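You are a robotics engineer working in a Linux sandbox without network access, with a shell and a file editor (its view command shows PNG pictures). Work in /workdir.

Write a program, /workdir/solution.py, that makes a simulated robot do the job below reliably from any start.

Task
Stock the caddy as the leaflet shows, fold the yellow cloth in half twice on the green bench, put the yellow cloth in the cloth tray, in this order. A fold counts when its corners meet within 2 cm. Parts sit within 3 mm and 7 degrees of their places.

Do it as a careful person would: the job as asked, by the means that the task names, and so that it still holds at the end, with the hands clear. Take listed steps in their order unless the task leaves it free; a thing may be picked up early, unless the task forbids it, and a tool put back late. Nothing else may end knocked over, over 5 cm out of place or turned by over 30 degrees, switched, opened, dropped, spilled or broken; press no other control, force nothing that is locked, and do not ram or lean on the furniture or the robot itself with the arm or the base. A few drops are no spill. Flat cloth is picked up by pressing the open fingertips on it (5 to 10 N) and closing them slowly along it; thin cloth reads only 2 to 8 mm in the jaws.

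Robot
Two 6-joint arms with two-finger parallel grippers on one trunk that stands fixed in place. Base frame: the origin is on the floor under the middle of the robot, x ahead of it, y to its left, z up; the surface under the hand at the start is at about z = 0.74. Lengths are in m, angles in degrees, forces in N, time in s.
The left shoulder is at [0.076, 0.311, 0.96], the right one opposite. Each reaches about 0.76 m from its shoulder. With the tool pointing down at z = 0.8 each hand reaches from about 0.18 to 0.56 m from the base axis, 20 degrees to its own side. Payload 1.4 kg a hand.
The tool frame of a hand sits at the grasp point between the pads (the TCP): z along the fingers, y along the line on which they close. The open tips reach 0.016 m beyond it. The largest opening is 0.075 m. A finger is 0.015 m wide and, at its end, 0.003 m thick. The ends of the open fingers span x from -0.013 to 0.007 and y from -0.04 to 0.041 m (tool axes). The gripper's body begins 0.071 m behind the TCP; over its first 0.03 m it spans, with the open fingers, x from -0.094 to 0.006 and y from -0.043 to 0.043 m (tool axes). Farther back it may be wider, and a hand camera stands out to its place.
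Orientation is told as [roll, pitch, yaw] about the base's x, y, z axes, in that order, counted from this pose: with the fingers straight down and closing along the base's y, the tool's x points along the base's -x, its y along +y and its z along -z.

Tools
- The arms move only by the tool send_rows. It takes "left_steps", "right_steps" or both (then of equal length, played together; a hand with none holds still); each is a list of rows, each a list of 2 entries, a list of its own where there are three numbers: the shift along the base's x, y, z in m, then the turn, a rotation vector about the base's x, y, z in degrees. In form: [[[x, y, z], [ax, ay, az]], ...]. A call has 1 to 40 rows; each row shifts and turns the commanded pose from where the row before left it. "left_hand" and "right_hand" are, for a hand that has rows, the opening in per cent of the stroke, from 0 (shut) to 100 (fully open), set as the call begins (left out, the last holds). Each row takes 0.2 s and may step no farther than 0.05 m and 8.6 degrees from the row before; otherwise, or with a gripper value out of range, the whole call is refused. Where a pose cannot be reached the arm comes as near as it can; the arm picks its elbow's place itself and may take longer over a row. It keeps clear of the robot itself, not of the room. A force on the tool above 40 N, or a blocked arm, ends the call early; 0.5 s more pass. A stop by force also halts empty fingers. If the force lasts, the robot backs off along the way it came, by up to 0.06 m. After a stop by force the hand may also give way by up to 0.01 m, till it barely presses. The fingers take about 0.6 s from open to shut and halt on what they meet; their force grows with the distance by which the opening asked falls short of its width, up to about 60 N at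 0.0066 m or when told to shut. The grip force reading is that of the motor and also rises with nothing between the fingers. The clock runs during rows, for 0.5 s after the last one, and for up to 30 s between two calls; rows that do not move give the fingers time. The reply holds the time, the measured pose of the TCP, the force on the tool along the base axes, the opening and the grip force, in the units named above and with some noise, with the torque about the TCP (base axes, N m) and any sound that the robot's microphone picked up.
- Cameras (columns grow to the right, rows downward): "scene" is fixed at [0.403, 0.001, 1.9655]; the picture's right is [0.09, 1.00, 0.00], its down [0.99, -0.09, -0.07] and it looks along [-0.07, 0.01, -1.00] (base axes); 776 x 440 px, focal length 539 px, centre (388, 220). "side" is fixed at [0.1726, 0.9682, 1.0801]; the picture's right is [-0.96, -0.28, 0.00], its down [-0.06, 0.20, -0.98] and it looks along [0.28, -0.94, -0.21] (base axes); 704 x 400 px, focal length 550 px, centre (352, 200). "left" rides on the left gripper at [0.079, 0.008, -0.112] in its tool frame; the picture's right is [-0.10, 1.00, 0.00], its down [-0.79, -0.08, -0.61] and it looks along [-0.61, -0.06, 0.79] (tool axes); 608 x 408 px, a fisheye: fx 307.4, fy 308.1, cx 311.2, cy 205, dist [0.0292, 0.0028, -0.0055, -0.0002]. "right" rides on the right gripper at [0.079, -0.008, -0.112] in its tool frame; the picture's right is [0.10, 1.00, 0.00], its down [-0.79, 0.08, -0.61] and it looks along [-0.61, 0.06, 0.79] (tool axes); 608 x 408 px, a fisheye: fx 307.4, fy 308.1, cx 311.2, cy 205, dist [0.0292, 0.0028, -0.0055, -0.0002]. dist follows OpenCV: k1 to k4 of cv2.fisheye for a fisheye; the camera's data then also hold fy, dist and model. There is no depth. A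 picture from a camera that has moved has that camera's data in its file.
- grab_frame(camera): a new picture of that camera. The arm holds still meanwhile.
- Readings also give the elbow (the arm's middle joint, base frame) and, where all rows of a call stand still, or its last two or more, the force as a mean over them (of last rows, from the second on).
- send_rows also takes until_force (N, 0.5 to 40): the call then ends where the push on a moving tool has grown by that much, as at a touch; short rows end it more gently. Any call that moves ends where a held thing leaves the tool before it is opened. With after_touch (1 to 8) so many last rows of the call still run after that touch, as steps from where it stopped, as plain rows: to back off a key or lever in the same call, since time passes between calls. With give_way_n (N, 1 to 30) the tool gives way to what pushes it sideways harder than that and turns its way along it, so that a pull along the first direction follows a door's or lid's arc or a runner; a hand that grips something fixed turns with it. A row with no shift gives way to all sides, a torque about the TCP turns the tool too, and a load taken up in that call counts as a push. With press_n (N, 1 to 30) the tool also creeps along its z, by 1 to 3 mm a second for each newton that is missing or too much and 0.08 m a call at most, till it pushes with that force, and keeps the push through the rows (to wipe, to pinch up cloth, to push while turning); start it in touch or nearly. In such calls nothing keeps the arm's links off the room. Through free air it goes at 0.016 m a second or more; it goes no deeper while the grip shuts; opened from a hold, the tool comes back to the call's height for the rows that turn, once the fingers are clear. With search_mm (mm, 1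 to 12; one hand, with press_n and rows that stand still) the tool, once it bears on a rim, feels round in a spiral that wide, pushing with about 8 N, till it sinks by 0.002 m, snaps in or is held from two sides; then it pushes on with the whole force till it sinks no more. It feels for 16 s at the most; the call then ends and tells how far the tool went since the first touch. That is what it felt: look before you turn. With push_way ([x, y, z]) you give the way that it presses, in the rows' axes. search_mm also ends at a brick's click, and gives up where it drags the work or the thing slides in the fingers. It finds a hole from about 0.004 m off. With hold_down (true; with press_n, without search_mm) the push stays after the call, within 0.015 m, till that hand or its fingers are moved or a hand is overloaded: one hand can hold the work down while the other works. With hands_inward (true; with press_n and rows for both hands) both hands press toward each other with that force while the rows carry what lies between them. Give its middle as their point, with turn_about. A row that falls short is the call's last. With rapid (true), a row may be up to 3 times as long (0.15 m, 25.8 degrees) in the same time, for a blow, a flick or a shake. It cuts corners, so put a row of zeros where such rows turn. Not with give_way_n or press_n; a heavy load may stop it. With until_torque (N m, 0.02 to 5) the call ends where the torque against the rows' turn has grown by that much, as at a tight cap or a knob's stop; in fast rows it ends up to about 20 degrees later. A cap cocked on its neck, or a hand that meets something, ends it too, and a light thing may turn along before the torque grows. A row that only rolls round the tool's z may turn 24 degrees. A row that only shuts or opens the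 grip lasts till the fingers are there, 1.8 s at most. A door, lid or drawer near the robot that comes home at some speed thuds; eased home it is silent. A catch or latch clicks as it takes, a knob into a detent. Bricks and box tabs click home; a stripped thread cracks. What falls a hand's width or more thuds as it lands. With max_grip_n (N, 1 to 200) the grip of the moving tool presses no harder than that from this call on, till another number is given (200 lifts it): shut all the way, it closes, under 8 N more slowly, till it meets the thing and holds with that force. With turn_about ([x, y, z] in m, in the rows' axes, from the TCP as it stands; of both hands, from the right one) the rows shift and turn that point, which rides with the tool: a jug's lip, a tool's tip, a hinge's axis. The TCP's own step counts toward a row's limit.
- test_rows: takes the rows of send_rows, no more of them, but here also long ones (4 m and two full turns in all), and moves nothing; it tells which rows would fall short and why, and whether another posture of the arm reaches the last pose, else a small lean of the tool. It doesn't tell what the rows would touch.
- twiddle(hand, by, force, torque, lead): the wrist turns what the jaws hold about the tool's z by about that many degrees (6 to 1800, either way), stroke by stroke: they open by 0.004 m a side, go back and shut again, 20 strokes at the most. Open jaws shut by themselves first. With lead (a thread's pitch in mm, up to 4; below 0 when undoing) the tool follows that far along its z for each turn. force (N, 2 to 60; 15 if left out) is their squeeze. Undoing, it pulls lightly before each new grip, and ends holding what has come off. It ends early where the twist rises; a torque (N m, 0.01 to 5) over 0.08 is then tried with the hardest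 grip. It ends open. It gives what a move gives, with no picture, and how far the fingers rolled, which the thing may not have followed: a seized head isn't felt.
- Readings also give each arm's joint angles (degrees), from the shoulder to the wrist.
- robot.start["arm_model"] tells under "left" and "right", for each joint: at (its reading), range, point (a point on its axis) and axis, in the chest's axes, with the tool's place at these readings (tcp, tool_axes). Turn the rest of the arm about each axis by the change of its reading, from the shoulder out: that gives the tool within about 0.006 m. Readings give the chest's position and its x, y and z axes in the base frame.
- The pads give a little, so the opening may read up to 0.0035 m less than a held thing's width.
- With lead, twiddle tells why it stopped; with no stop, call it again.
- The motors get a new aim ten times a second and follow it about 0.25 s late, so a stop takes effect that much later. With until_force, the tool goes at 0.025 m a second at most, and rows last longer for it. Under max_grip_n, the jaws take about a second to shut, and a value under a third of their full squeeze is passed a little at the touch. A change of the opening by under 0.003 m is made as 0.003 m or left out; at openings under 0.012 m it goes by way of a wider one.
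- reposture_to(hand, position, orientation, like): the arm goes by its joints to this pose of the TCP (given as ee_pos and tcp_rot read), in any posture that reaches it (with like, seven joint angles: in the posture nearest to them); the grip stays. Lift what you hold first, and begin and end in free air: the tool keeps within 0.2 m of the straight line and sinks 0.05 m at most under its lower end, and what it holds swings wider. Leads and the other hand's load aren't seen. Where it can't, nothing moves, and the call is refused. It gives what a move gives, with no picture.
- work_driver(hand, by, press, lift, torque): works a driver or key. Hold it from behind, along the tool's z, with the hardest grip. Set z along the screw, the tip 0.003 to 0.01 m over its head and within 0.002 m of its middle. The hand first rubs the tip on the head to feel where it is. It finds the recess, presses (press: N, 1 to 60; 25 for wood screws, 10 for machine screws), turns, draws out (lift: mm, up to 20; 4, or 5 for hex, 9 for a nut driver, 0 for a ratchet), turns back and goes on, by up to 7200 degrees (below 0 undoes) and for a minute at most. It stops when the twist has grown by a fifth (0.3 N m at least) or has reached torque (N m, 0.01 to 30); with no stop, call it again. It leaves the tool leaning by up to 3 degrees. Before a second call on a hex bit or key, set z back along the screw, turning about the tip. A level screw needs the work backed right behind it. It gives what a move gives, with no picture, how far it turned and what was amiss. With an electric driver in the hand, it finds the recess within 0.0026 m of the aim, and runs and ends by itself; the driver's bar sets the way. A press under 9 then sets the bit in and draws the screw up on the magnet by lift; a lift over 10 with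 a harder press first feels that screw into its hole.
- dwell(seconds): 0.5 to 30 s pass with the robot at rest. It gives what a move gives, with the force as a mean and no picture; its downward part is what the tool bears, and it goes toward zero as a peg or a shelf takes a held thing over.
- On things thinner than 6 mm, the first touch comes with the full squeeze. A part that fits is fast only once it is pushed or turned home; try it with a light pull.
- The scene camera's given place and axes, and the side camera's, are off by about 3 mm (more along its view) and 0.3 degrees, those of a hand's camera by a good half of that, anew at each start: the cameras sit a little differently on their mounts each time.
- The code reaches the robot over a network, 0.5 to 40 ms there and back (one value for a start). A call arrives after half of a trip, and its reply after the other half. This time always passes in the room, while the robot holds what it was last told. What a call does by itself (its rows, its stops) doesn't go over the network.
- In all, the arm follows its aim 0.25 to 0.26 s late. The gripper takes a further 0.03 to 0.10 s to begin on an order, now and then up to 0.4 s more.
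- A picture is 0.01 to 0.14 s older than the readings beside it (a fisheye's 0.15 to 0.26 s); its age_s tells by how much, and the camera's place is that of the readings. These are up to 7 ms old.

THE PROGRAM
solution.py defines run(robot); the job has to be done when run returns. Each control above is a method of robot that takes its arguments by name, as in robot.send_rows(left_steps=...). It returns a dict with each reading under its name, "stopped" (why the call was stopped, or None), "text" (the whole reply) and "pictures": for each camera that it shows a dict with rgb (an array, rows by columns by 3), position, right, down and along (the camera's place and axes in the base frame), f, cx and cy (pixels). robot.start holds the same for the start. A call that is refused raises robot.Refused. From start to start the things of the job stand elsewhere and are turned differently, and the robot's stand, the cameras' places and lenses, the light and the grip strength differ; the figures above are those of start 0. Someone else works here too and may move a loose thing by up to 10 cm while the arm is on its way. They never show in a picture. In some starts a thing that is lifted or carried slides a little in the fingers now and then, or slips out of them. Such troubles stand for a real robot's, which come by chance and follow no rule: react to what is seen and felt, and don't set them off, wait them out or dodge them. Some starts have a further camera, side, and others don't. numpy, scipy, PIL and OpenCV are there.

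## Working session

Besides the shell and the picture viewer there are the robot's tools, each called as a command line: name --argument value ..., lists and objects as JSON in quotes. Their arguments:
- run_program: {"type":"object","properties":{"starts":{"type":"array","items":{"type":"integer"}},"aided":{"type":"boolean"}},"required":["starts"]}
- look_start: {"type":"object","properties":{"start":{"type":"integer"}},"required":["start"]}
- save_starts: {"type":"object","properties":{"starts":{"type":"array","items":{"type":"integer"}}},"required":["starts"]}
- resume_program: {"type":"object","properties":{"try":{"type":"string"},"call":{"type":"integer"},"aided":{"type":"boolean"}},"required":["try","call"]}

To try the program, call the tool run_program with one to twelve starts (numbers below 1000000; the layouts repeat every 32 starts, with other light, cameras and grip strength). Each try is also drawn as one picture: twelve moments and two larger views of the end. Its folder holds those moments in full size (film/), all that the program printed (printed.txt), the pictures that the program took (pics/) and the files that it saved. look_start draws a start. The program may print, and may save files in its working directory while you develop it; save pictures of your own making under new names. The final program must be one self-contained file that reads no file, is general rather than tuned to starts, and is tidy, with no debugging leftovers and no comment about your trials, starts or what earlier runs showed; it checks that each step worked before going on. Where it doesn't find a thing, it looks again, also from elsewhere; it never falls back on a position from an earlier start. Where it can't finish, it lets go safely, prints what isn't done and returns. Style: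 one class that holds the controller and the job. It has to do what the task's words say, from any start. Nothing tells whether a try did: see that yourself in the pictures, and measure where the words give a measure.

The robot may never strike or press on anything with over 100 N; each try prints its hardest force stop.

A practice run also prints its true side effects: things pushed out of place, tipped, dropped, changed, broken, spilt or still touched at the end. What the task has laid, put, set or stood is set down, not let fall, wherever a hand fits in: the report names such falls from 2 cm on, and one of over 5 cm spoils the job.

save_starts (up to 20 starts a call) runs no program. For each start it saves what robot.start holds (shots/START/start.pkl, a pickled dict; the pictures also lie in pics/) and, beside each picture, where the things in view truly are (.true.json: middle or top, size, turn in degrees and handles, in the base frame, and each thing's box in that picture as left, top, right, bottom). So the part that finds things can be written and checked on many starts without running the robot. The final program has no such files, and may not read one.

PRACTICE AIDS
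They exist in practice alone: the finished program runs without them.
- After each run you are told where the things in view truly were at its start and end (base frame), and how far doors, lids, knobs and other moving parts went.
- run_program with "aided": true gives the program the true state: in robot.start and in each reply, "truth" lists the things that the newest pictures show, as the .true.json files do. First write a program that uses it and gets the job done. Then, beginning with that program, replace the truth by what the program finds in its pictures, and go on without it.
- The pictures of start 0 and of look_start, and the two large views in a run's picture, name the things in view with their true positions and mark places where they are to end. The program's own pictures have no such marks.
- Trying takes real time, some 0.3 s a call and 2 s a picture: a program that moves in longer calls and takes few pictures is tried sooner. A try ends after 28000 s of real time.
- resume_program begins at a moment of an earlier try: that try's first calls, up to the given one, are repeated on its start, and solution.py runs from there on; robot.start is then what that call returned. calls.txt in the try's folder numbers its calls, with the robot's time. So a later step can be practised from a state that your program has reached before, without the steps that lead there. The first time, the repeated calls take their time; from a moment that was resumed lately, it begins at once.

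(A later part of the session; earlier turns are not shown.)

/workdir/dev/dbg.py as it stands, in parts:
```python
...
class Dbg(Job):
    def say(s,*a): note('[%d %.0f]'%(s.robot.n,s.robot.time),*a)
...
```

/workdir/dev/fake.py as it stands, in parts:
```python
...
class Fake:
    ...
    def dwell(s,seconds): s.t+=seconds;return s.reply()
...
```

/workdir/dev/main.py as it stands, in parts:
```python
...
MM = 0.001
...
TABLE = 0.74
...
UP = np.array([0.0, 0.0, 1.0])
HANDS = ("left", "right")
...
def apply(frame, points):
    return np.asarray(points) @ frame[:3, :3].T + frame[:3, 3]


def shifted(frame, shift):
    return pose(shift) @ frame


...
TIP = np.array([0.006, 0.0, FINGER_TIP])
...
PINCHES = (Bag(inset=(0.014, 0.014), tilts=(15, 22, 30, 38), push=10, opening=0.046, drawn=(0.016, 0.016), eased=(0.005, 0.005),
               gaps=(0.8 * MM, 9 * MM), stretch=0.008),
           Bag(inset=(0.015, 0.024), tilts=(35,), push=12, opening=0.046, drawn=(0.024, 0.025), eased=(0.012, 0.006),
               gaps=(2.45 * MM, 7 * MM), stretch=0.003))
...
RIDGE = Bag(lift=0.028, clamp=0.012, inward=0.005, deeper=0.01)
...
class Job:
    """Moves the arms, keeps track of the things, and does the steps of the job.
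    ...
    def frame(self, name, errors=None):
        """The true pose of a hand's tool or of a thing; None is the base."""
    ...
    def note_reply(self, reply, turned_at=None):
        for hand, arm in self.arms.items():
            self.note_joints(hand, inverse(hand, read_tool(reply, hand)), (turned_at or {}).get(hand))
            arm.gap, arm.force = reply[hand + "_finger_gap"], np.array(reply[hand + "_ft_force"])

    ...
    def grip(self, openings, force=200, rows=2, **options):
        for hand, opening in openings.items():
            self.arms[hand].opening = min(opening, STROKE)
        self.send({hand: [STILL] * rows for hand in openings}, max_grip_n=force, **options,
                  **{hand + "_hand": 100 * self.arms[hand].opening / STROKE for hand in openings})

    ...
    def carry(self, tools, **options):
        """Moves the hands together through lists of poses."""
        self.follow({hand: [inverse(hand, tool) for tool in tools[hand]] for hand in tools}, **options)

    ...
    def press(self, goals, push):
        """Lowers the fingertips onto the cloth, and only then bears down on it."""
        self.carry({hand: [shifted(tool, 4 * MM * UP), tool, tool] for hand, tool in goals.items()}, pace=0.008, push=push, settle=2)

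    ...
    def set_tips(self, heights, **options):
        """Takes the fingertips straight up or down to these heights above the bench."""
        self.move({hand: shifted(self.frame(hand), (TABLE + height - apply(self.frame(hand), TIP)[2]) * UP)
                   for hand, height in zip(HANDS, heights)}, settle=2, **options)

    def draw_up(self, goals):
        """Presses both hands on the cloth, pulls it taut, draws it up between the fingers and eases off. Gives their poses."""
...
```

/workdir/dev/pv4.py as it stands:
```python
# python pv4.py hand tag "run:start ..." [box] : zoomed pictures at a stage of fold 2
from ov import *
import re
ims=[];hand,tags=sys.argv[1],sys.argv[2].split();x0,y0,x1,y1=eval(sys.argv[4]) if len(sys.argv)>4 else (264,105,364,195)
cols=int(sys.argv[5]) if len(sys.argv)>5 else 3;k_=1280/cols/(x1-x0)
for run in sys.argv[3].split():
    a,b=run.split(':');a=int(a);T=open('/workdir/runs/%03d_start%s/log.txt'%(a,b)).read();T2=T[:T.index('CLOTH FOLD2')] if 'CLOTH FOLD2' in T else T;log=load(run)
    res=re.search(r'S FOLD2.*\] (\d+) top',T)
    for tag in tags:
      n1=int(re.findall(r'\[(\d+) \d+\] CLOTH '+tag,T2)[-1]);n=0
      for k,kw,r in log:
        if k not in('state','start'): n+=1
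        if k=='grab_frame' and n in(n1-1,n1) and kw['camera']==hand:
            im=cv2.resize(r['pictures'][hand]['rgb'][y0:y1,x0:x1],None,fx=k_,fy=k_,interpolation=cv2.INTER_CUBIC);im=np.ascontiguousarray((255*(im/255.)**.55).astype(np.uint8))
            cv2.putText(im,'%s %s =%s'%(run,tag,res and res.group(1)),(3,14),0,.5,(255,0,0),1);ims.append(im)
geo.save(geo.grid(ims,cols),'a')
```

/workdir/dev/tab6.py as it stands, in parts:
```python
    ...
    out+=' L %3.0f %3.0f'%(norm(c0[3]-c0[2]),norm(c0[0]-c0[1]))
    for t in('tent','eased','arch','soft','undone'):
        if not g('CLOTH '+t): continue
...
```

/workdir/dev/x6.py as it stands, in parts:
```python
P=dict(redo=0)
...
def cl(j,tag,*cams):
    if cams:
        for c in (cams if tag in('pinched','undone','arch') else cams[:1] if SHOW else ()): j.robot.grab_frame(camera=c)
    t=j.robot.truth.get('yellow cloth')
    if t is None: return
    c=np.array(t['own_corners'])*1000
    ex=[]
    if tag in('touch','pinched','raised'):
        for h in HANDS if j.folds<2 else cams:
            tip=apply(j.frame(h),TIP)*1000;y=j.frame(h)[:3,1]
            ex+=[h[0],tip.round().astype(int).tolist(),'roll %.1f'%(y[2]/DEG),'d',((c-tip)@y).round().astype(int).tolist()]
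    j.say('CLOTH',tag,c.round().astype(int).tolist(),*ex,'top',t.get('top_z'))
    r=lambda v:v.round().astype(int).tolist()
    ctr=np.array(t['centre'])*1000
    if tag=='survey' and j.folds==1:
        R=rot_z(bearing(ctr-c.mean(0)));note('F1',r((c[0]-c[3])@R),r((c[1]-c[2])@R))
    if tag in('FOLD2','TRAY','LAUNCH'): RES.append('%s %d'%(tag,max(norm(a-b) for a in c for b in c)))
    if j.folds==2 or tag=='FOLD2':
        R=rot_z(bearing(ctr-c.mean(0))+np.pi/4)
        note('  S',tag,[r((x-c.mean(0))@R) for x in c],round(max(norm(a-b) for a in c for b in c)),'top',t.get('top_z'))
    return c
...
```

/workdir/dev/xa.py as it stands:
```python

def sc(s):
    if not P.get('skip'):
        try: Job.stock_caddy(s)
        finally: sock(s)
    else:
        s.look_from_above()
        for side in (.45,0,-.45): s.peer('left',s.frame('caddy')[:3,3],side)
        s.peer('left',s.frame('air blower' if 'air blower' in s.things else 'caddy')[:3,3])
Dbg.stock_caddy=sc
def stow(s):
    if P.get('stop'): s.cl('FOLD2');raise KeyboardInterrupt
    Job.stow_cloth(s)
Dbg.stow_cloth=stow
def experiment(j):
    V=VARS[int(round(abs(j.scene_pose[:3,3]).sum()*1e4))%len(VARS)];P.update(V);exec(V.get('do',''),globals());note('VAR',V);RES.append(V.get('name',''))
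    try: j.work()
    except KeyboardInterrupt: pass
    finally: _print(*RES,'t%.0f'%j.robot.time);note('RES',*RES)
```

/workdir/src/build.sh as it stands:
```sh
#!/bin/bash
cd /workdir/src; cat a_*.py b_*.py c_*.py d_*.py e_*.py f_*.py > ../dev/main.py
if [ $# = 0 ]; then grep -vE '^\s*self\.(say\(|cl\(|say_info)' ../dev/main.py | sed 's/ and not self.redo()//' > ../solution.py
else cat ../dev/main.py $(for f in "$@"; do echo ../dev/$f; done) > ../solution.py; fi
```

```bash
cd /workdir/dev; export OMP_NUM_THREADS=1; timeout 100 python tab6.py 052 | sort -k2,2; for d in ../runs/052*; do echo -n "${d#*start} "; grep -h TIPS $d/log.txt | cut -d']' -f2- | tr '\n' ' '; echo; done; timeout 300 python pv4.py left "arch pinched" "52:770 52:839 52:775 52:771 52:803 52:834 52:797 52:802 52:835 52:861" "(204,60,424,220)" 4
```

```text
052:775 S37  L 299 299 t 18 21 ( 0  0) e 18 21 ( 0  0) a 19 24 ( 0  0) s 26 33 (-1  0) g 3.7 3.7 z [29 25 28 37] F   9, -3  10, -7   2, -1 =12
052:771 W30  L 298 299 t 21 28 ( 0 -1) e 16 27 ( 1 -1) a 16 27 ( 1 -1) s 11 26 ( 0 -1) g 2.0 2.2 z [24  1  1 31] F   5,-48  41,-62   3,  1 =74
052:803 W30  L 296 297 t 23 24 ( 0  1) e 18 29 ( 1  0) a 18 29 ( 1  0) s 21 37 ( 1  1) g 3.7 3.2 z [25 21 24 34] F   9, -1   9, -2   2,  3 =10
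052:834 W30  L 299 299 t 24 24 ( 0  0) e 23 23 ( 0  0) a 23 24 ( 0  0) s 23 34 ( 0 -1) g 3.6 3.2 z [22 17 19 29] F   7, -2   7, -2   1,  2 =8
052:770 W37  L 297 296 t 18 20 ( 0 -1) e 12 23 ( 0 -1) a 12 23 ( 0 -1) s 19 39 ( 0 -0) g 3.8 3.0 z [28 27 27 35] F   7,  6   8, -3   4, -1 =9
052:839 W37  L 299 299 t 20 20 (-1  0) e 17 21 ( 0  0) a 17 21 ( 0  0) s 17 24 ( 0  1) g 3.1 3.5 z [23 19 19 30] F   8,  1  11, 14   2, 19 =19
052:797 W44  L 298 298 t 15 18 ( 0 -0) e 12 20 ( 0  0) a 12 20 ( 0  0) s 13 35 (-2  0) g 4.0 2.9 z [29 10 36 39] F  22,-10  -0, -6  -1, -8 =24
052:802 W44  L 297 297 t 15 17 ( 1 -1) e 15 17 ( 0 -1) a 15 17 ( 0 -1) s 26 34 ( 0 -1) g 3.8 9.0 z [29 29  2 34] F   4,  2  33,-31   6,  2 =45
052:807 W44  L 298 299 t 16 17 (-1  0) e 14 19 (-0  0) a 14 19 (-0  0) s 24 25 (-10  1) g 2.8 4.8 z [24 15 11 34] F  15, -2  23, 15   4, 28 =32
052:829 W44  L 299 298 t 19 16 (-0 -2) e 18 14 (-0 -1) a 18 14 (-0 -1) s 25 17 (-0 -4) g 9.0 3.5 z [37 38 13 34] F   3,  7  33, 17  10, 27 =36
052:835 W44  L 298 298 t 17 17 (-1  0) e 14 17 (-1  0) a 14 17 (-1  0) s 21 22 (-7  0) g 3.1 3.1 z [25 19 17 40] F   5,  0  22,-10   5,  1 =24
052:861 W44  L 300 299 t 16 16 ( 0 -1) e 13 19 (-0 -1) a 13 19 (-0 -1) s 28 23 (-1 -2) g 3.7 2.8 z [32 34 21 36] F   4,  0  21, -4  12, -4 =21
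770  TIPS0 [15.1 10.6]  TIPS 15.1 10.6  TIPS2 [16.3 13.3] 
771  TIPS0 [14.3 10.7]  TIPS 19.3 17.6  TIPS2 [21.9 18.8] 
775  TIPS0 [13.1 11.9]  TIPS 18.3 16.8  TIPS2 [19.5 17.1] 
797  TIPS0 [9.8 9. ]  TIPS 16.4 11.3  TIPS2 [18.9 13.6] 
802  TIPS0 [10.8 10. ]  TIPS 14.0 13.2  TIPS2 [15.6 13.2] 
803  TIPS0 [15.3  9.4]  TIPS 18.6 13.9  TIPS2 [21.2 14.9] 
807  TIPS0 [9.6 8.2]  TIPS 15.5 11.3  TIPS2 [19.4 12.2] 
829  TIPS0 [13.   9.7]  TIPS 13.0 9.7  TIPS2 [12.8  9.9] 
834  TIPS0 [15.1 10. ]  TIPS 21.1 15.5  TIPS2 [23.  16.9] 
835  TIPS0 [11.2  7.7]  TIPS 14.8 11.8  TIPS2 [15.9 15.3] 
839  TIPS0 [10.9  8. ]  TIPS 19.6 14.2  TIPS2 [20.4 13.8] 
861  TIPS0 [8.7 7.6]  TIPS 19.5 12.3  TIPS2 [20.3 13.7] 
```

View /workdir/v/a.png

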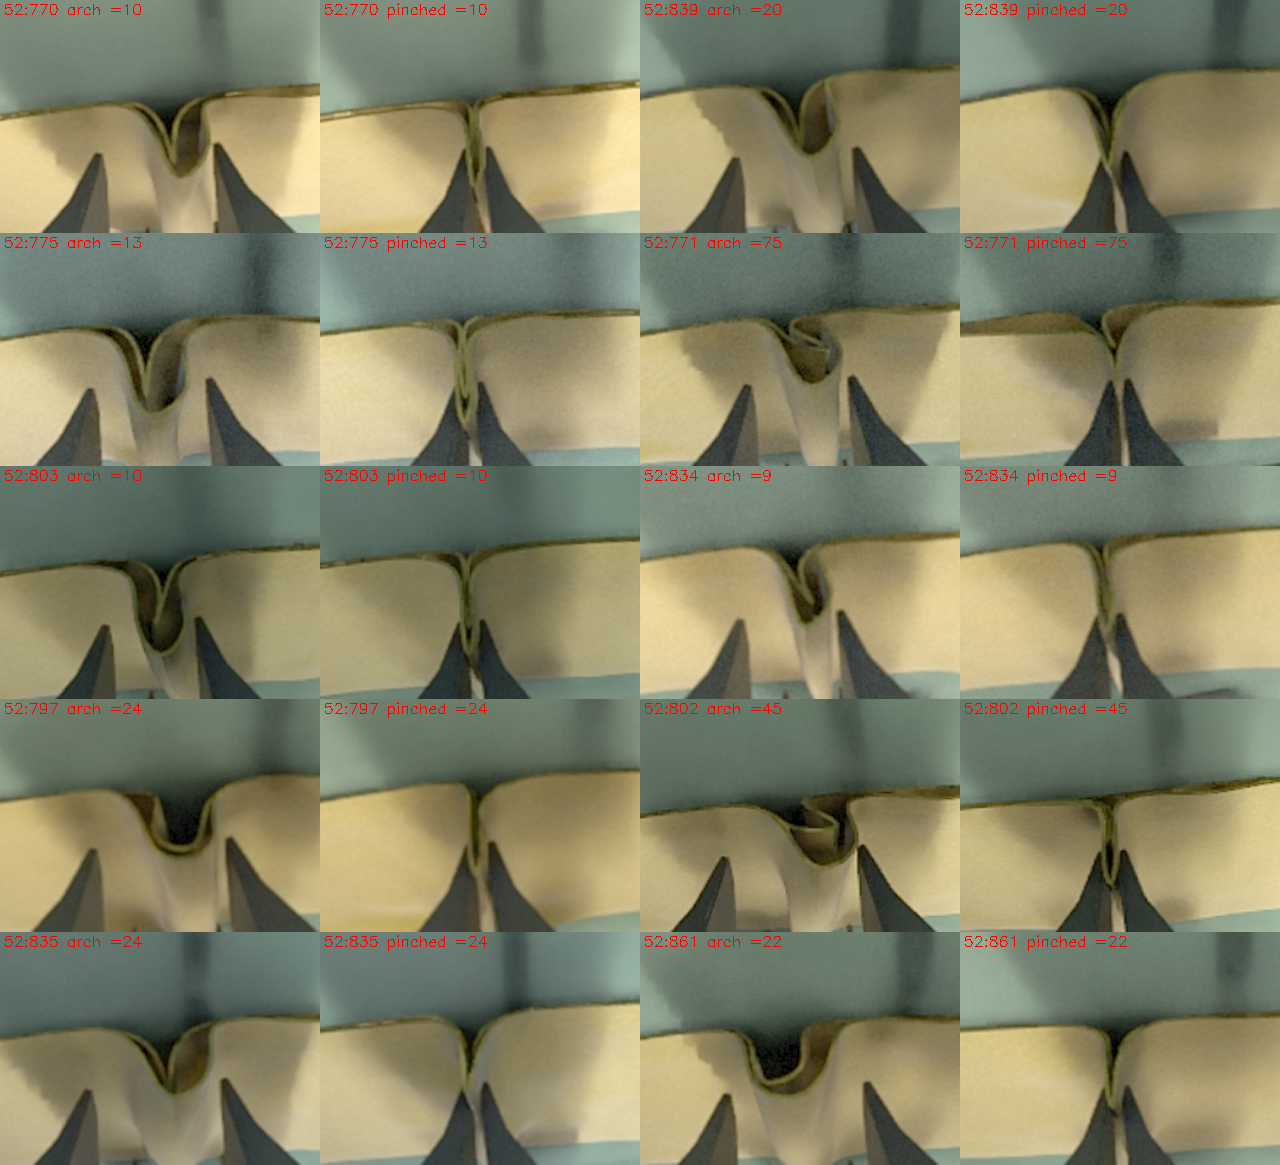

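```bash
cd /workdir/dev; cat > xb.py <<'E'

def pinch(s,goals):
    if not s.folds or 'W' not in P: return Job.pinch(s,goals)
    w,d,hl,hr,stage=P['W'];p=PINCHES[1];p.eased=(0.012,0.006 if stage else 0.012)
    RIDGE.inward=0;RIDGE.lift=0.008;RIDGE.deeper=P['deeper']*MM
    tips=lambda:np.array([apply(s.frame(h),TIP)[2]-TABLE for h in HANDS])
    tools=s.draw_up(goals)
    if stage:
        s.grip({'left':w*MM,'right':0},force=5,rows=5,fumbling=True);s.grip({'right':0},fumbling=True);s.cl('seed','left')
        up=shifted(tools['right'],0.014*UP)
        s.carry({'left':[shifted(tools['left'],4*MM*UP),tools['left'],tools['left']],'right':[up]*3},pace=0.008,push={'left':-p.push*UP,'right':0*UP},settle=2,fumbling=True)
        s.grip({'left':d*MM},force=5,rows=12,fumbling=True)
    else:
        s.grip(dict.fromkeys(HANDS,w*MM),rows=3,fumbling=True);s.cl('seed','left')
        s.press(tools,dict.fromkeys(HANDS,-p.push*UP))
        s.grip(dict.fromkeys(HANDS,d*MM),force=5,rows=12,fumbling=True)
    s.cl('grown','left');want=np.array([hl,hr])*MM
    s.set_tips(want,fumbling=True);s.say('TIPS0',tips()*1000)
    s.note_reply(s.robot.dwell(seconds=0.6));s.say('TIPS1',tips()*1000)
    if (want-tips()).max()>2*MM: s.set_tips(np.maximum(want+0.6*(want-tips()),want),fumbling=True)
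    s.say('TIPS',tips()*1000)
    s.cl('arch',*HANDS)
    s.grip(dict.fromkeys(['left'] if stage else HANDS,0),force=5,rows=5,fumbling=True);s.cl('soft');s.say('TIPS2',tips()*1000)
    s.grip(dict.fromkeys(HANDS,0),fumbling=True)
    s.say("PINCH", *["%s soft 0 firm %.1f %s" % (hand, s.arms[hand].gap * 1000, s.arms[hand].force) for hand in HANDS])
    s.cl('pinched',*HANDS);return True
Dbg.pinch=pinch
E
sed -i "s/tag in('pinched','undone','arch')/tag in('pinched','undone','arch','seed','grown')/" x6.py
python - <<'E'
s=open('xa.py').read()
s=s.replace("V=VARS[int(round(abs(j.scene_pose[:3,3]).sum()*1e4))%len(VARS)];","tt=[t for t in j.robot.start.get('truth') or [] if t['name']=='cloth tray' and 'top' in t];V=VARS[PICK(tt[0]['top']) if tt and PICK else int(round(abs(j.scene_pose[:3,3]).sum()*1e4))%len(VARS)];")
s='PICK=None\n'+s
open('xa.py','w').write(s)
s=open('tab6.py').read().replace("('tent','eased','arch','soft','undone')","('tent','seed','grown','arch','soft','undone')");open('tab6.py','w').write(s)
E
cat > v_.py <<'E'
B=dict(skip=1,stop=1)
VARS=[dict(B,name='D',W=(60,34,17,14,0),deeper=-3),dict(B,name='E',W=(60,34,17,20,1),deeper=0)]
PICK=lambda t:int(t[0]>0.48)
E
cd ../src; ./build.sh dbg.py x6.py xa.py xb.py v_.py; cd ../dev; for k in 29 2; do OMP_NUM_THREADS=1 timeout 500 python fake.py $k; grep -E "Trace|Error" /tmp/log.txt; done
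```

```text
D FOLD2 408 t190
D FOLD2 408 t229
```

run_program --starts '[866,867,871,893,898,899,903,925,930,931,935,957]' --aided true

```text
start 866: the program ran to its end; ended at 194 s after 101 calls; force stops 0; side effects: none; picture: runs/053_start866/film.png
truly, at the start (base frame, m): caddy middle [0.548, 0.305, 0.757], turned -89.0 degrees; blue tissue pack middle [0.617, 0.46, 0.775], turned 7.0 degrees; red air blower middle [0.368, 0.268, 0.797], turned -15.0 degrees; dropper bottle middle [0.439, 0.423, 0.787], turned 166.0 degrees; purple inspection torch middle [0.349, 0.333, 0.775], turned 126.0 degrees; swab tube middle [0.441, 0.327, 0.779], turned 150.0 degrees; finger cot jar middle [0.318, 0.428, 0.77], turned 28.0 degrees; yellow cloth middle [0.444, 0.034, 0.742], its own corners [[0.302, 0.188, 0.741], [0.291, -0.108, 0.741], [0.587, -0.103, 0.741], [0.597, 0.163, 0.741]], 94% lying open; green bench top [0.63, 0.05, 0.74], turned 90.0 degrees; cloth tray top [0.417, -0.247, 0.744], turned 113.0 degrees; cloth tray middle [0.417, -0.247, 0.751], turned -67.0 degrees
truly, at the end (base frame, m): caddy middle [0.548, 0.305, 0.757], turned -89.0 degrees; blue tissue pack middle [0.617, 0.46, 0.775], turned 7.0 degrees; red air blower middle [0.368, 0.268, 0.797], turned -15.0 degrees; dropper bottle middle [0.439, 0.423, 0.787], turned 166.0 degrees; purple inspection torch middle [0.349, 0.333, 0.775], turned 126.0 degrees; swab tube middle [0.441, 0.327, 0.779], turned 150.0 degrees; finger cot jar middle [0.318, 0.428, 0.77], turned 28.0 degrees; yellow cloth middle [0.462, 0.004, 0.743], its own corners [[0.538, 0.072, 0.743], [0.539, 0.068, 0.745], [0.532, 0.071, 0.746], [0.53, 0.076, 0.741]], 27% lying open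; green bench top [0.63, 0.05, 0.74], turned 90.0 degrees; cloth tray top [0.417, -0.249, 0.744], turned 113.0 degrees; cloth tray middle [0.417, -0.249, 0.751], turned -67.0 degrees
D FOLD2 12 t194

start 867: the program ran to its end; ended at 190 s after 102 calls; force stops 0; side effects: none; picture: runs/053_start867/film.png
truly, at the start (base frame, m): caddy middle [0.551, 0.327, 0.757], turned 92.0 degrees; blue tissue pack middle [0.369, 0.578, 0.775], turned -3.0 degrees; red air blower middle [0.496, 0.544, 0.797], turned -48.0 degrees; dropper bottle middle [0.377, 0.332, 0.787], turned 12.0 degrees; purple inspection torch middle [0.445, 0.308, 0.775], turned 104.0 degrees; swab tube middle [0.417, 0.39, 0.779], turned 87.0 degrees; finger cot jar middle [0.325, 0.434, 0.77], turned 38.0 degrees; yellow cloth middle [0.471, 0.031, 0.742], its own corners [[0.326, 0.181, 0.741], [0.321, -0.115, 0.741], [0.617, -0.104, 0.741], [0.622, 0.163, 0.741]], 95% lying open; green bench top [0.68, 0.05, 0.74], turned 90.0 degrees; cloth tray top [0.537, -0.242, 0.744], turned 102.0 degrees; cloth tray middle [0.537, -0.242, 0.751], turned -78.0 degrees
truly, at the end (base frame, m): caddy middle [0.551, 0.327, 0.757], turned 92.0 degrees; blue tissue pack middle [0.369, 0.578, 0.775], turned -3.0 degrees; red air blower middle [0.496, 0.544, 0.797], turned -48.0 degrees; dropper bottle middle [0.377, 0.332, 0.787], turned 12.0 degrees; purple inspection torch middle [0.445, 0.308, 0.775], turned 104.0 degrees; swab tube middle [0.417, 0.39, 0.779], turned 87.0 degrees; finger cot jar middle [0.325, 0.434, 0.77], turned 38.0 degrees; yellow cloth middle [0.462, -0.014, 0.744], its own corners [[0.539, 0.049, 0.743], [0.541, 0.049, 0.745], [0.533, 0.054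, 0.746], [0.531, 0.055, 0.741]], 27% lying open; green bench top [0.68, 0.05, 0.74], turned 90.0 degrees; cloth tray top [0.537, -0.242, 0.744], turned 102.0 degrees
E FOLD2 12 t190

start 871: the program ran to its end; ended at 191 s after 101 calls; force stops 0; side effects: none; picture: runs/053_start871/film.png
truly, at the start (base frame, m): caddy middle [0.574, 0.314, 0.757], turned 98.0 degrees; blue tissue pack middle [0.458, 0.481, 0.775], turned 38.0 degrees; red air blower middle [0.371, 0.548, 0.797], turned 51.0 degrees; dropper bottle middle [0.38, 0.383, 0.787], turned 57.0 degrees; purple inspection torch middle [0.302, 0.396, 0.775], turned -173.0 degrees; swab tube middle [0.286, 0.45, 0.779], turned 27.0 degrees; finger cot jar middle [0.385, 0.454, 0.77], turned -137.0 degrees; yellow cloth middle [0.488, 0.025, 0.742], its own corners [[0.329, 0.161, 0.741], [0.353, -0.134, 0.741], [0.646, -0.095, 0.741], [0.625, 0.171, 0.741]], 95% lying open; green bench top [0.63, 0.05, 0.74], turned 90.0 degrees; cloth tray top [0.421, -0.315, 0.744], turned 101.0 degrees; cloth tray middle [0.421, -0.315, 0.751], turned -79.0 degrees
truly, at the end (base frame, m): caddy middle [0.574, 0.314, 0.757], turned 98.0 degrees; blue tissue pack middle [0.458, 0.481, 0.775], turned 38.0 degrees; red air blower middle [0.371, 0.548, 0.797], turned 51.0 degrees; dropper bottle middle [0.38, 0.383, 0.787], turned 57.0 degrees; purple inspection torch middle [0.302, 0.396, 0.775], turned -173.0 degrees; swab tube middle [0.286, 0.45, 0.779], turned 27.0 degrees; finger cot jar middle [0.385, 0.454, 0.77], turned -137.0 degrees; yellow cloth middle [0.457, -0.026, 0.744], its own corners [[0.537, 0.039, 0.743], [0.558, 0.001, 0.741], [0.54, 0.026, 0.745], [0.532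, 0.035, 0.741]], 29% lying open; green bench top [0.63, 0.05, 0.74], turned 90.0 degrees; cloth tray top [0.421, -0.315, 0.744], turned 101.0 degrees; cloth tray middle [0.421, -0.315, 0.751], turned -79.0 degrees
D FOLD2 43 t191

start 893: the program ran to its end; ended at 198 s after 103 calls; force stops 0; side effects: none; picture: runs/053_start893/film.png
truly, at the start (base frame, m): caddy middle [0.534, 0.373, 0.757], turned -53.0 degrees; blue tissue pack middle [0.345, 0.459, 0.775], turned 62.0 degrees; red air blower middle [0.509, 0.14, 0.797], turned 52.0 degrees; dropper bottle middle [0.343, 0.284, 0.787], turned 119.0 degrees; purple inspection torch middle [0.33, 0.197, 0.775], turned -144.0 degrees; swab tube middle [0.423, 0.214, 0.779], turned 150.0 degrees; finger cot jar middle [0.249, 0.204, 0.77], turned 116.0 degrees; yellow cloth middle [0.425, -0.063, 0.742], its own corners [[0.256, 0.06, 0.741], [0.303, -0.232, 0.741], [0.592, -0.171, 0.741], [0.551, 0.093, 0.741]], 95% lying open; green bench top [0.63, -0.05, 0.74], turned 90.0 degrees; cloth tray top [0.536, -0.376, 0.744], turned 111.0 degrees; red grating case middle [0.4, 0.91, 0.749], turned -98.0 degrees
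truly, at the end (base frame, m): caddy middle [0.534, 0.373, 0.757], turned -53.0 degrees; blue tissue pack middle [0.345, 0.459, 0.775], turned 62.0 degrees; red air blower middle [0.509, 0.14, 0.797], turned 52.0 degrees; dropper bottle middle [0.343, 0.284, 0.787], turned 119.0 degrees; purple inspection torch middle [0.33, 0.197, 0.775], turned -144.0 degrees; swab tube middle [0.423, 0.214, 0.779], turned 150.0 degrees; finger cot jar middle [0.249, 0.204, 0.77], turned 116.0 degrees; yellow cloth middle [0.46, -0.059, 0.743], its own corners [[0.551, -0.016, 0.743], [0.553, -0.016, 0.745], [0.546, -0.008, 0.746], [0.544, -0.012, 0.741]], 28% lying open; green bench top [0.63, -0.05, 0.74], turned 90.0 degrees; cloth tray top [0.536, -0.376, 0.744], turned 111.0 degrees; cloth tray middle [0.536, -0.376, 0.751], turned -69.0 degrees
E FOLD2 10 t198

start 898: the program ran to its end; ended at 196 s after 101 calls; force stops 0; side effects: none; picture: runs/053_start898/film.png
truly, at the start (base frame, m): caddy middle [0.547, 0.305, 0.757], turned -89.0 degrees; blue tissue pack middle [0.617, 0.46, 0.775], turned 7.0 degrees; red air blower middle [0.368, 0.268, 0.797], turned -15.0 degrees; dropper bottle middle [0.439, 0.423, 0.787], turned 166.0 degrees; purple inspection torch middle [0.349, 0.333, 0.775], turned 126.0 degrees; swab tube middle [0.441, 0.327, 0.779], turned 150.0 degrees; finger cot jar middle [0.318, 0.428, 0.77], turned 28.0 degrees; yellow cloth middle [0.444, 0.035, 0.742], its own corners [[0.302, 0.188, 0.741], [0.291, -0.108, 0.741], [0.587, -0.103, 0.741], [0.597, 0.163, 0.741]], 94% lying open; green bench top [0.63, 0.05, 0.74], turned 90.0 degrees; cloth tray top [0.417, -0.247, 0.744], turned 113.0 degrees; cloth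 tray middle [0.417, -0.247, 0.751], turned -67.0 degrees
truly, at the end (base frame, m): caddy middle [0.547, 0.305, 0.757], turned -89.0 degrees; blue tissue pack middle [0.617, 0.46, 0.775], turned 7.0 degrees; red air blower middle [0.368, 0.268, 0.797], turned -15.0 degrees; dropper bottle middle [0.439, 0.423, 0.787], turned 166.0 degrees; purple inspection torch middle [0.349, 0.333, 0.775], turned 126.0 degrees; swab tube middle [0.441, 0.327, 0.779], turned 150.0 degrees; finger cot jar middle [0.318, 0.428, 0.77], turned 28.0 degrees; yellow cloth middle [0.466, 0.0, 0.744], its own corners [[0.539, 0.065, 0.742], [0.541, 0.072, 0.745], [0.535, 0.077, 0.746], [0.532, 0.067, 0.741]], 28% lying open; green bench top [0.63, 0.05, 0.74], turned 90.0 degrees; cloth tray top [0.417, -0.249, 0.744], turned 113.0 degrees; cloth tray middle [0.417, -0.249, 0.751], turned -67.0 degrees
D FOLD2 13 t196

start 899: the program ran to its end; ended at 194 s after 104 calls; force stops 0; side effects: none; picture: runs/053_start899/film.png
truly, at the start (base frame, m): caddy middle [0.551, 0.327, 0.757], turned 92.0 degrees; blue tissue pack middle [0.369, 0.578, 0.775], turned -3.0 degrees; red air blower middle [0.496, 0.544, 0.797], turned -48.0 degrees; dropper bottle middle [0.377, 0.332, 0.787], turned 12.0 degrees; purple inspection torch middle [0.445, 0.308, 0.775], turned 104.0 degrees; swab tube middle [0.417, 0.39, 0.779], turned 87.0 degrees; finger cot jar middle [0.325, 0.434, 0.77], turned 38.0 degrees; yellow cloth middle [0.471, 0.031, 0.742], its own corners [[0.326, 0.181, 0.741], [0.321, -0.115, 0.741], [0.617, -0.104, 0.741], [0.622, 0.163, 0.741]], 95% lying open; green bench top [0.68, 0.05, 0.74], turned 90.0 degrees; cloth tray top [0.537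, -0.242, 0.744], turned 102.0 degrees; cloth tray middle [0.537, -0.242, 0.751], turned -78.0 degrees
truly, at the end (base frame, m): caddy middle [0.551, 0.327, 0.757], turned 92.0 degrees; blue tissue pack middle [0.369, 0.578, 0.775], turned -3.0 degrees; red air blower middle [0.496, 0.544, 0.797], turned -48.0 degrees; dropper bottle middle [0.377, 0.332, 0.787], turned 12.0 degrees; purple inspection torch middle [0.445, 0.308, 0.775], turned 104.0 degrees; swab tube middle [0.417, 0.39, 0.779], turned 87.0 degrees; finger cot jar middle [0.325, 0.434, 0.77], turned 38.0 degrees; yellow cloth middle [0.465, -0.02, 0.744], its own corners [[0.54, 0.045, 0.743], [0.545, 0.044, 0.745], [0.539, 0.048, 0.746], [0.53, 0.049, 0.741]], 27% lying open; green bench top [0.68, 0.05, 0.74], turned 90.0 degrees; cloth tray top [0.537, -0.242, 0.744], turned 102.0 degrees
E FOLD2 16 t194

start 903: the program ran to its end; ended at 191 s after 102 calls; force stops 0; side effects: none; picture: runs/053_start903/film.png
truly, at the start (base frame, m): caddy middle [0.574, 0.314, 0.757], turned 98.0 degrees; blue tissue pack middle [0.458, 0.481, 0.775], turned 38.0 degrees; red air blower middle [0.371, 0.548, 0.797], turned 51.0 degrees; dropper bottle middle [0.38, 0.383, 0.787], turned 57.0 degrees; purple inspection torch middle [0.302, 0.396, 0.775], turned -173.0 degrees; swab tube middle [0.286, 0.45, 0.779], turned 27.0 degrees; finger cot jar middle [0.385, 0.454, 0.77], turned -137.0 degrees; yellow cloth middle [0.488, 0.025, 0.742], its own corners [[0.329, 0.161, 0.741], [0.353, -0.134, 0.741], [0.646, -0.095, 0.741], [0.625, 0.171, 0.741]], 95% lying open; green bench top [0.63, 0.05, 0.74], turned 90.0 degrees; cloth tray top [0.421, -0.315, 0.744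], turned 101.0 degrees; cloth tray middle [0.421, -0.315, 0.751], turned -79.0 degrees
truly, at the end (base frame, m): caddy middle [0.574, 0.314, 0.757], turned 98.0 degrees; blue tissue pack middle [0.458, 0.481, 0.775], turned 38.0 degrees; red air blower middle [0.371, 0.548, 0.797], turned 51.0 degrees; dropper bottle middle [0.38, 0.383, 0.787], turned 57.0 degrees; purple inspection torch middle [0.302, 0.396, 0.775], turned -173.0 degrees; swab tube middle [0.286, 0.45, 0.779], turned 27.0 degrees; finger cot jar middle [0.385, 0.454, 0.77], turned -137.0 degrees; yellow cloth middle [0.461, -0.032, 0.744], its own corners [[0.544, 0.02, 0.743], [0.564, -0.011, 0.742], [0.547, 0.024, 0.744], [0.54, 0.019, 0.741]], 28% lying open; green bench top [0.63, 0.05, 0.74], turned 90.0 degrees; cloth tray top [0.421, -0.315, 0.744], turned 101.0 degrees; cloth tray middle [0.421, -0.315, 0.751], turned -79.0 degrees
D FOLD2 38 t191

start 925: the program ran to its end; ended at 202 s after 104 calls; force stops 0; side effects: none; picture: runs/053_start925/film.png
truly, at the start (base frame, m): caddy middle [0.534, 0.373, 0.757], turned -53.0 degrees; blue tissue pack middle [0.345, 0.459, 0.775], turned 62.0 degrees; red air blower middle [0.509, 0.14, 0.797], turned 52.0 degrees; dropper bottle middle [0.343, 0.284, 0.787], turned 119.0 degrees; purple inspection torch middle [0.33, 0.197, 0.775], turned -144.0 degrees; swab tube middle [0.423, 0.214, 0.779], turned 150.0 degrees; finger cot jar middle [0.249, 0.204, 0.77], turned 116.0 degrees; yellow cloth middle [0.425, -0.063, 0.742], its own corners [[0.256, 0.06, 0.741], [0.303, -0.232, 0.741], [0.592, -0.171, 0.741], [0.551, 0.093, 0.741]], 95% lying open; green bench top [0.63, -0.05, 0.74], turned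 90.0 degrees; cloth tray top [0.536, -0.376, 0.744], turned 111.0 degrees; cloth tray middle [0.536, -0.376, 0.751], turned -69.0 degrees
truly, at the end (base frame, m): caddy middle [0.534, 0.373, 0.757], turned -53.0 degrees; blue tissue pack middle [0.345, 0.459, 0.775], turned 62.0 degrees; red air blower middle [0.509, 0.14, 0.797], turned 52.0 degrees; dropper bottle middle [0.343, 0.284, 0.787], turned 119.0 degrees; purple inspection torch middle [0.33, 0.197, 0.775], turned -144.0 degrees; swab tube middle [0.423, 0.214, 0.779], turned 150.0 degrees; finger cot jar middle [0.249, 0.204, 0.77], turned 116.0 degrees; yellow cloth middle [0.462, -0.057, 0.746], its own corners [[0.555, -0.027, 0.741], [0.564, -0.017, 0.742], [0.542, 0.01, 0.741], [0.454, -0.03, 0.741]], 29% lying open; green bench top [0.63, -0.05, 0.74], turned 90.0 degrees; cloth tray top [0.536, -0.376, 0.744], turned 111.0 degrees; cloth tray middle [0.536, -0.376, 0.751], turned -69.0 degrees
E FOLD2 110 t202

start 930: the program ran to its end; ended at 199 s after 102 calls; force stops 0; side effects: none; picture: runs/053_start930/film.png
truly, at the start (base frame, m): caddy middle [0.547, 0.305, 0.757], turned -89.0 degrees; blue tissue pack middle [0.617, 0.46, 0.775], turned 7.0 degrees; red air blower middle [0.368, 0.268, 0.797], turned -15.0 degrees; dropper bottle middle [0.439, 0.423, 0.787], turned 166.0 degrees; purple inspection torch middle [0.349, 0.333, 0.775], turned 126.0 degrees; swab tube middle [0.441, 0.327, 0.779], turned 150.0 degrees; finger cot jar middle [0.318, 0.428, 0.77], turned 28.0 degrees; yellow cloth middle [0.444, 0.035, 0.742], its own corners [[0.302, 0.188, 0.741], [0.291, -0.108, 0.741], [0.587, -0.103, 0.741], [0.597, 0.163, 0.741]],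 94% lying open; green bench top [0.63, 0.05, 0.74], turned 90.0 degrees; cloth tray top [0.417, -0.247, 0.744], turned 113.0 degrees; cloth tray middle [0.417, -0.247, 0.751], turned -67.0 degrees
truly, at the end (base frame, m): caddy middle [0.547, 0.305, 0.757], turned -89.0 degrees; blue tissue pack middle [0.617, 0.46, 0.775], turned 7.0 degrees; red air blower middle [0.368, 0.268, 0.797], turned -15.0 degrees; dropper bottle middle [0.439, 0.423, 0.787], turned 166.0 degrees; purple inspection torch middle [0.349, 0.333, 0.775], turned 126.0 degrees; swab tube middle [0.441, 0.327, 0.779], turned 150.0 degrees; finger cot jar middle [0.318, 0.428, 0.77], turned 28.0 degrees; yellow cloth middle [0.463, -0.002, 0.744], its own corners [[0.554, 0.043, 0.741], [0.537, 0.066, 0.743], [0.534, 0.069, 0.744], [0.534, 0.063, 0.741]], 28% lying open; green bench top [0.63, 0.05, 0.74], turned 90.0 degrees; cloth tray top [0.417, -0.249, 0.744], turned 113.0 degrees; cloth tray middle [0.417, -0.249, 0.751], turned -67.0 degrees
D FOLD2 32 t199

start 931: the program ran to its end; ended at 189 s after 102 calls; force stops 0; side effects: none; picture: runs/053_start931/film.png
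truly, at the start (base frame, m): caddy middle [0.551, 0.327, 0.757], turned 92.0 degrees; blue tissue pack middle [0.369, 0.579, 0.775], turned -3.0 degrees; red air blower middle [0.496, 0.544, 0.797], turned -48.0 degrees; dropper bottle middle [0.377, 0.333, 0.787], turned 12.0 degrees; purple inspection torch middle [0.444, 0.308, 0.775], turned 104.0 degrees; swab tube middle [0.417, 0.39, 0.779], turned 87.0 degrees; finger cot jar middle [0.325, 0.434, 0.77], turned 38.0 degrees; yellow cloth middle [0.471, 0.031, 0.742], its own corners [[0.326, 0.182, 0.741], [0.321, -0.114, 0.741], [0.617, -0.104, 0.741], [0.622, 0.163, 0.741]], 95% lying open; green bench top [0.68, 0.05, 0.74], turned 90.0 degrees; cloth tray top [0.537, -0.241, 0.744], turned 102.0 degrees; cloth tray middle [0.537, -0.241, 0.751], turned -78.0 degrees
truly, at the end (base frame, m): caddy middle [0.551, 0.327, 0.757], turned 92.0 degrees; blue tissue pack middle [0.369, 0.579, 0.775], turned -3.0 degrees; red air blower middle [0.496, 0.544, 0.797], turned -48.0 degrees; dropper bottle middle [0.377, 0.333, 0.787], turned 12.0 degrees; purple inspection torch middle [0.444, 0.308, 0.775], turned 104.0 degrees; swab tube middle [0.417, 0.39, 0.779], turned 87.0 degrees; finger cot jar middle [0.325, 0.434, 0.77], turned 38.0 degrees; yellow cloth middle [0.447, -0.019, 0.744], its own corners [[0.524, 0.048, 0.743], [0.528, 0.042, 0.745], [0.522, 0.048, 0.746], [0.513, 0.05, 0.741]], 26% lying open; green bench top [0.68, 0.05, 0.74], turned 90.0 degrees; cloth tray top [0.537, -0.241, 0.744], turned 102.0 degrees
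E FOLD2 17 t189

start 935: the program ran to its end; ended at 194 s after 104 calls; force stops 0; side effects: none; picture: runs/053_start935/film.png
truly, at the start (base frame, m): caddy middle [0.574, 0.314, 0.757], turned 98.0 degrees; blue tissue pack middle [0.458, 0.481, 0.775], turned 38.0 degrees; red air blower middle [0.371, 0.548, 0.797], turned 51.0 degrees; dropper bottle middle [0.38, 0.383, 0.787], turned 57.0 degrees; purple inspection torch middle [0.302, 0.396, 0.775], turned -173.0 degrees; swab tube middle [0.286, 0.45, 0.779], turned 27.0 degrees; finger cot jar middle [0.385, 0.454, 0.77], turned -137.0 degrees; yellow cloth middle [0.488, 0.025, 0.742], its own corners [[0.329, 0.161, 0.741], [0.353, -0.134, 0.741], [0.646, -0.095, 0.741], [0.625, 0.171, 0.741]], 95% lying open; green bench top [0.63, 0.05, 0.74], turned 90.0 degrees; cloth tray top [0.421, -0.315, 0.744], turned 101.0 degrees; cloth tray middle [0.421, -0.315, 0.751], turned -79.0 degrees
truly, at the end (base frame, m): caddy middle [0.574, 0.314, 0.757], turned 98.0 degrees; blue tissue pack middle [0.458, 0.481, 0.775], turned 38.0 degrees; red air blower middle [0.371, 0.548, 0.797], turned 51.0 degrees; dropper bottle middle [0.38, 0.383, 0.787], turned 57.0 degrees; purple inspection torch middle [0.302, 0.396, 0.775], turned -173.0 degrees; swab tube middle [0.286, 0.45, 0.779], turned 27.0 degrees; finger cot jar middle [0.385, 0.454, 0.77], turned -137.0 degrees; yellow cloth middle [0.459, -0.03, 0.745], its own corners [[0.546, 0.023, 0.743], [0.558, -0.027, 0.741], [0.545, 0.021, 0.744], [0.54, 0.022, 0.741]], 27% lying open; green bench top [0.63, 0.05, 0.74], turned 90.0 degrees; cloth tray top [0.421, -0.315, 0.744], turned 101.0 degrees; cloth tray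 middle [0.421, -0.315, 0.751], turned -79.0 degrees
D FOLD2 52 t194

start 957: the program ran to its end; ended at 202 s after 104 calls; force stops 0; side effects: none; picture: runs/053_start957/film.png
truly, at the start (base frame, m): caddy middle [0.534, 0.373, 0.757], turned -53.0 degrees; blue tissue pack middle [0.345, 0.459, 0.775], turned 62.0 degrees; red air blower middle [0.509, 0.14, 0.797], turned 52.0 degrees; dropper bottle middle [0.343, 0.284, 0.787], turned 119.0 degrees; purple inspection torch middle [0.33, 0.197, 0.775], turned -144.0 degrees; swab tube middle [0.423, 0.214, 0.779], turned 150.0 degrees; finger cot jar middle [0.249, 0.204, 0.77], turned 116.0 degrees; yellow cloth middle [0.425, -0.063, 0.742], its own corners [[0.256, 0.06, 0.741], [0.303, -0.232, 0.741], [0.592, -0.171, 0.741], [0.551, 0.093, 0.741]], 95% lying open; green bench top [0.63, -0.05, 0.74], turned 90.0 degrees; cloth tray top [0.536, -0.376, 0.744], turned 111.0 degrees
truly, at the end (base frame, m): caddy middle [0.534, 0.373, 0.757], turned -53.0 degrees; blue tissue pack middle [0.345, 0.459, 0.775], turned 62.0 degrees; red air blower middle [0.509, 0.14, 0.797], turned 52.0 degrees; dropper bottle middle [0.343, 0.284, 0.787], turned 119.0 degrees; purple inspection torch middle [0.33, 0.197, 0.775], turned -144.0 degrees; swab tube middle [0.423, 0.214, 0.779], turned 150.0 degrees; finger cot jar middle [0.249, 0.204, 0.77], turned 116.0 degrees; yellow cloth middle [0.458, -0.053, 0.744], its own corners [[0.542, 0.002, 0.743], [0.559, -0.025, 0.743], [0.543, -0.001, 0.745], [0.536, 0.004, 0.741]], 28% lying open; green bench top [0.63, -0.05, 0.74], turned 90.0 degrees; cloth tray top [0.536, -0.376, 0.744], turned 111.0 degrees; cloth tray middle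 [0.536, -0.376, 0.751], turned -69.0 degrees
E FOLD2 37 t202
```

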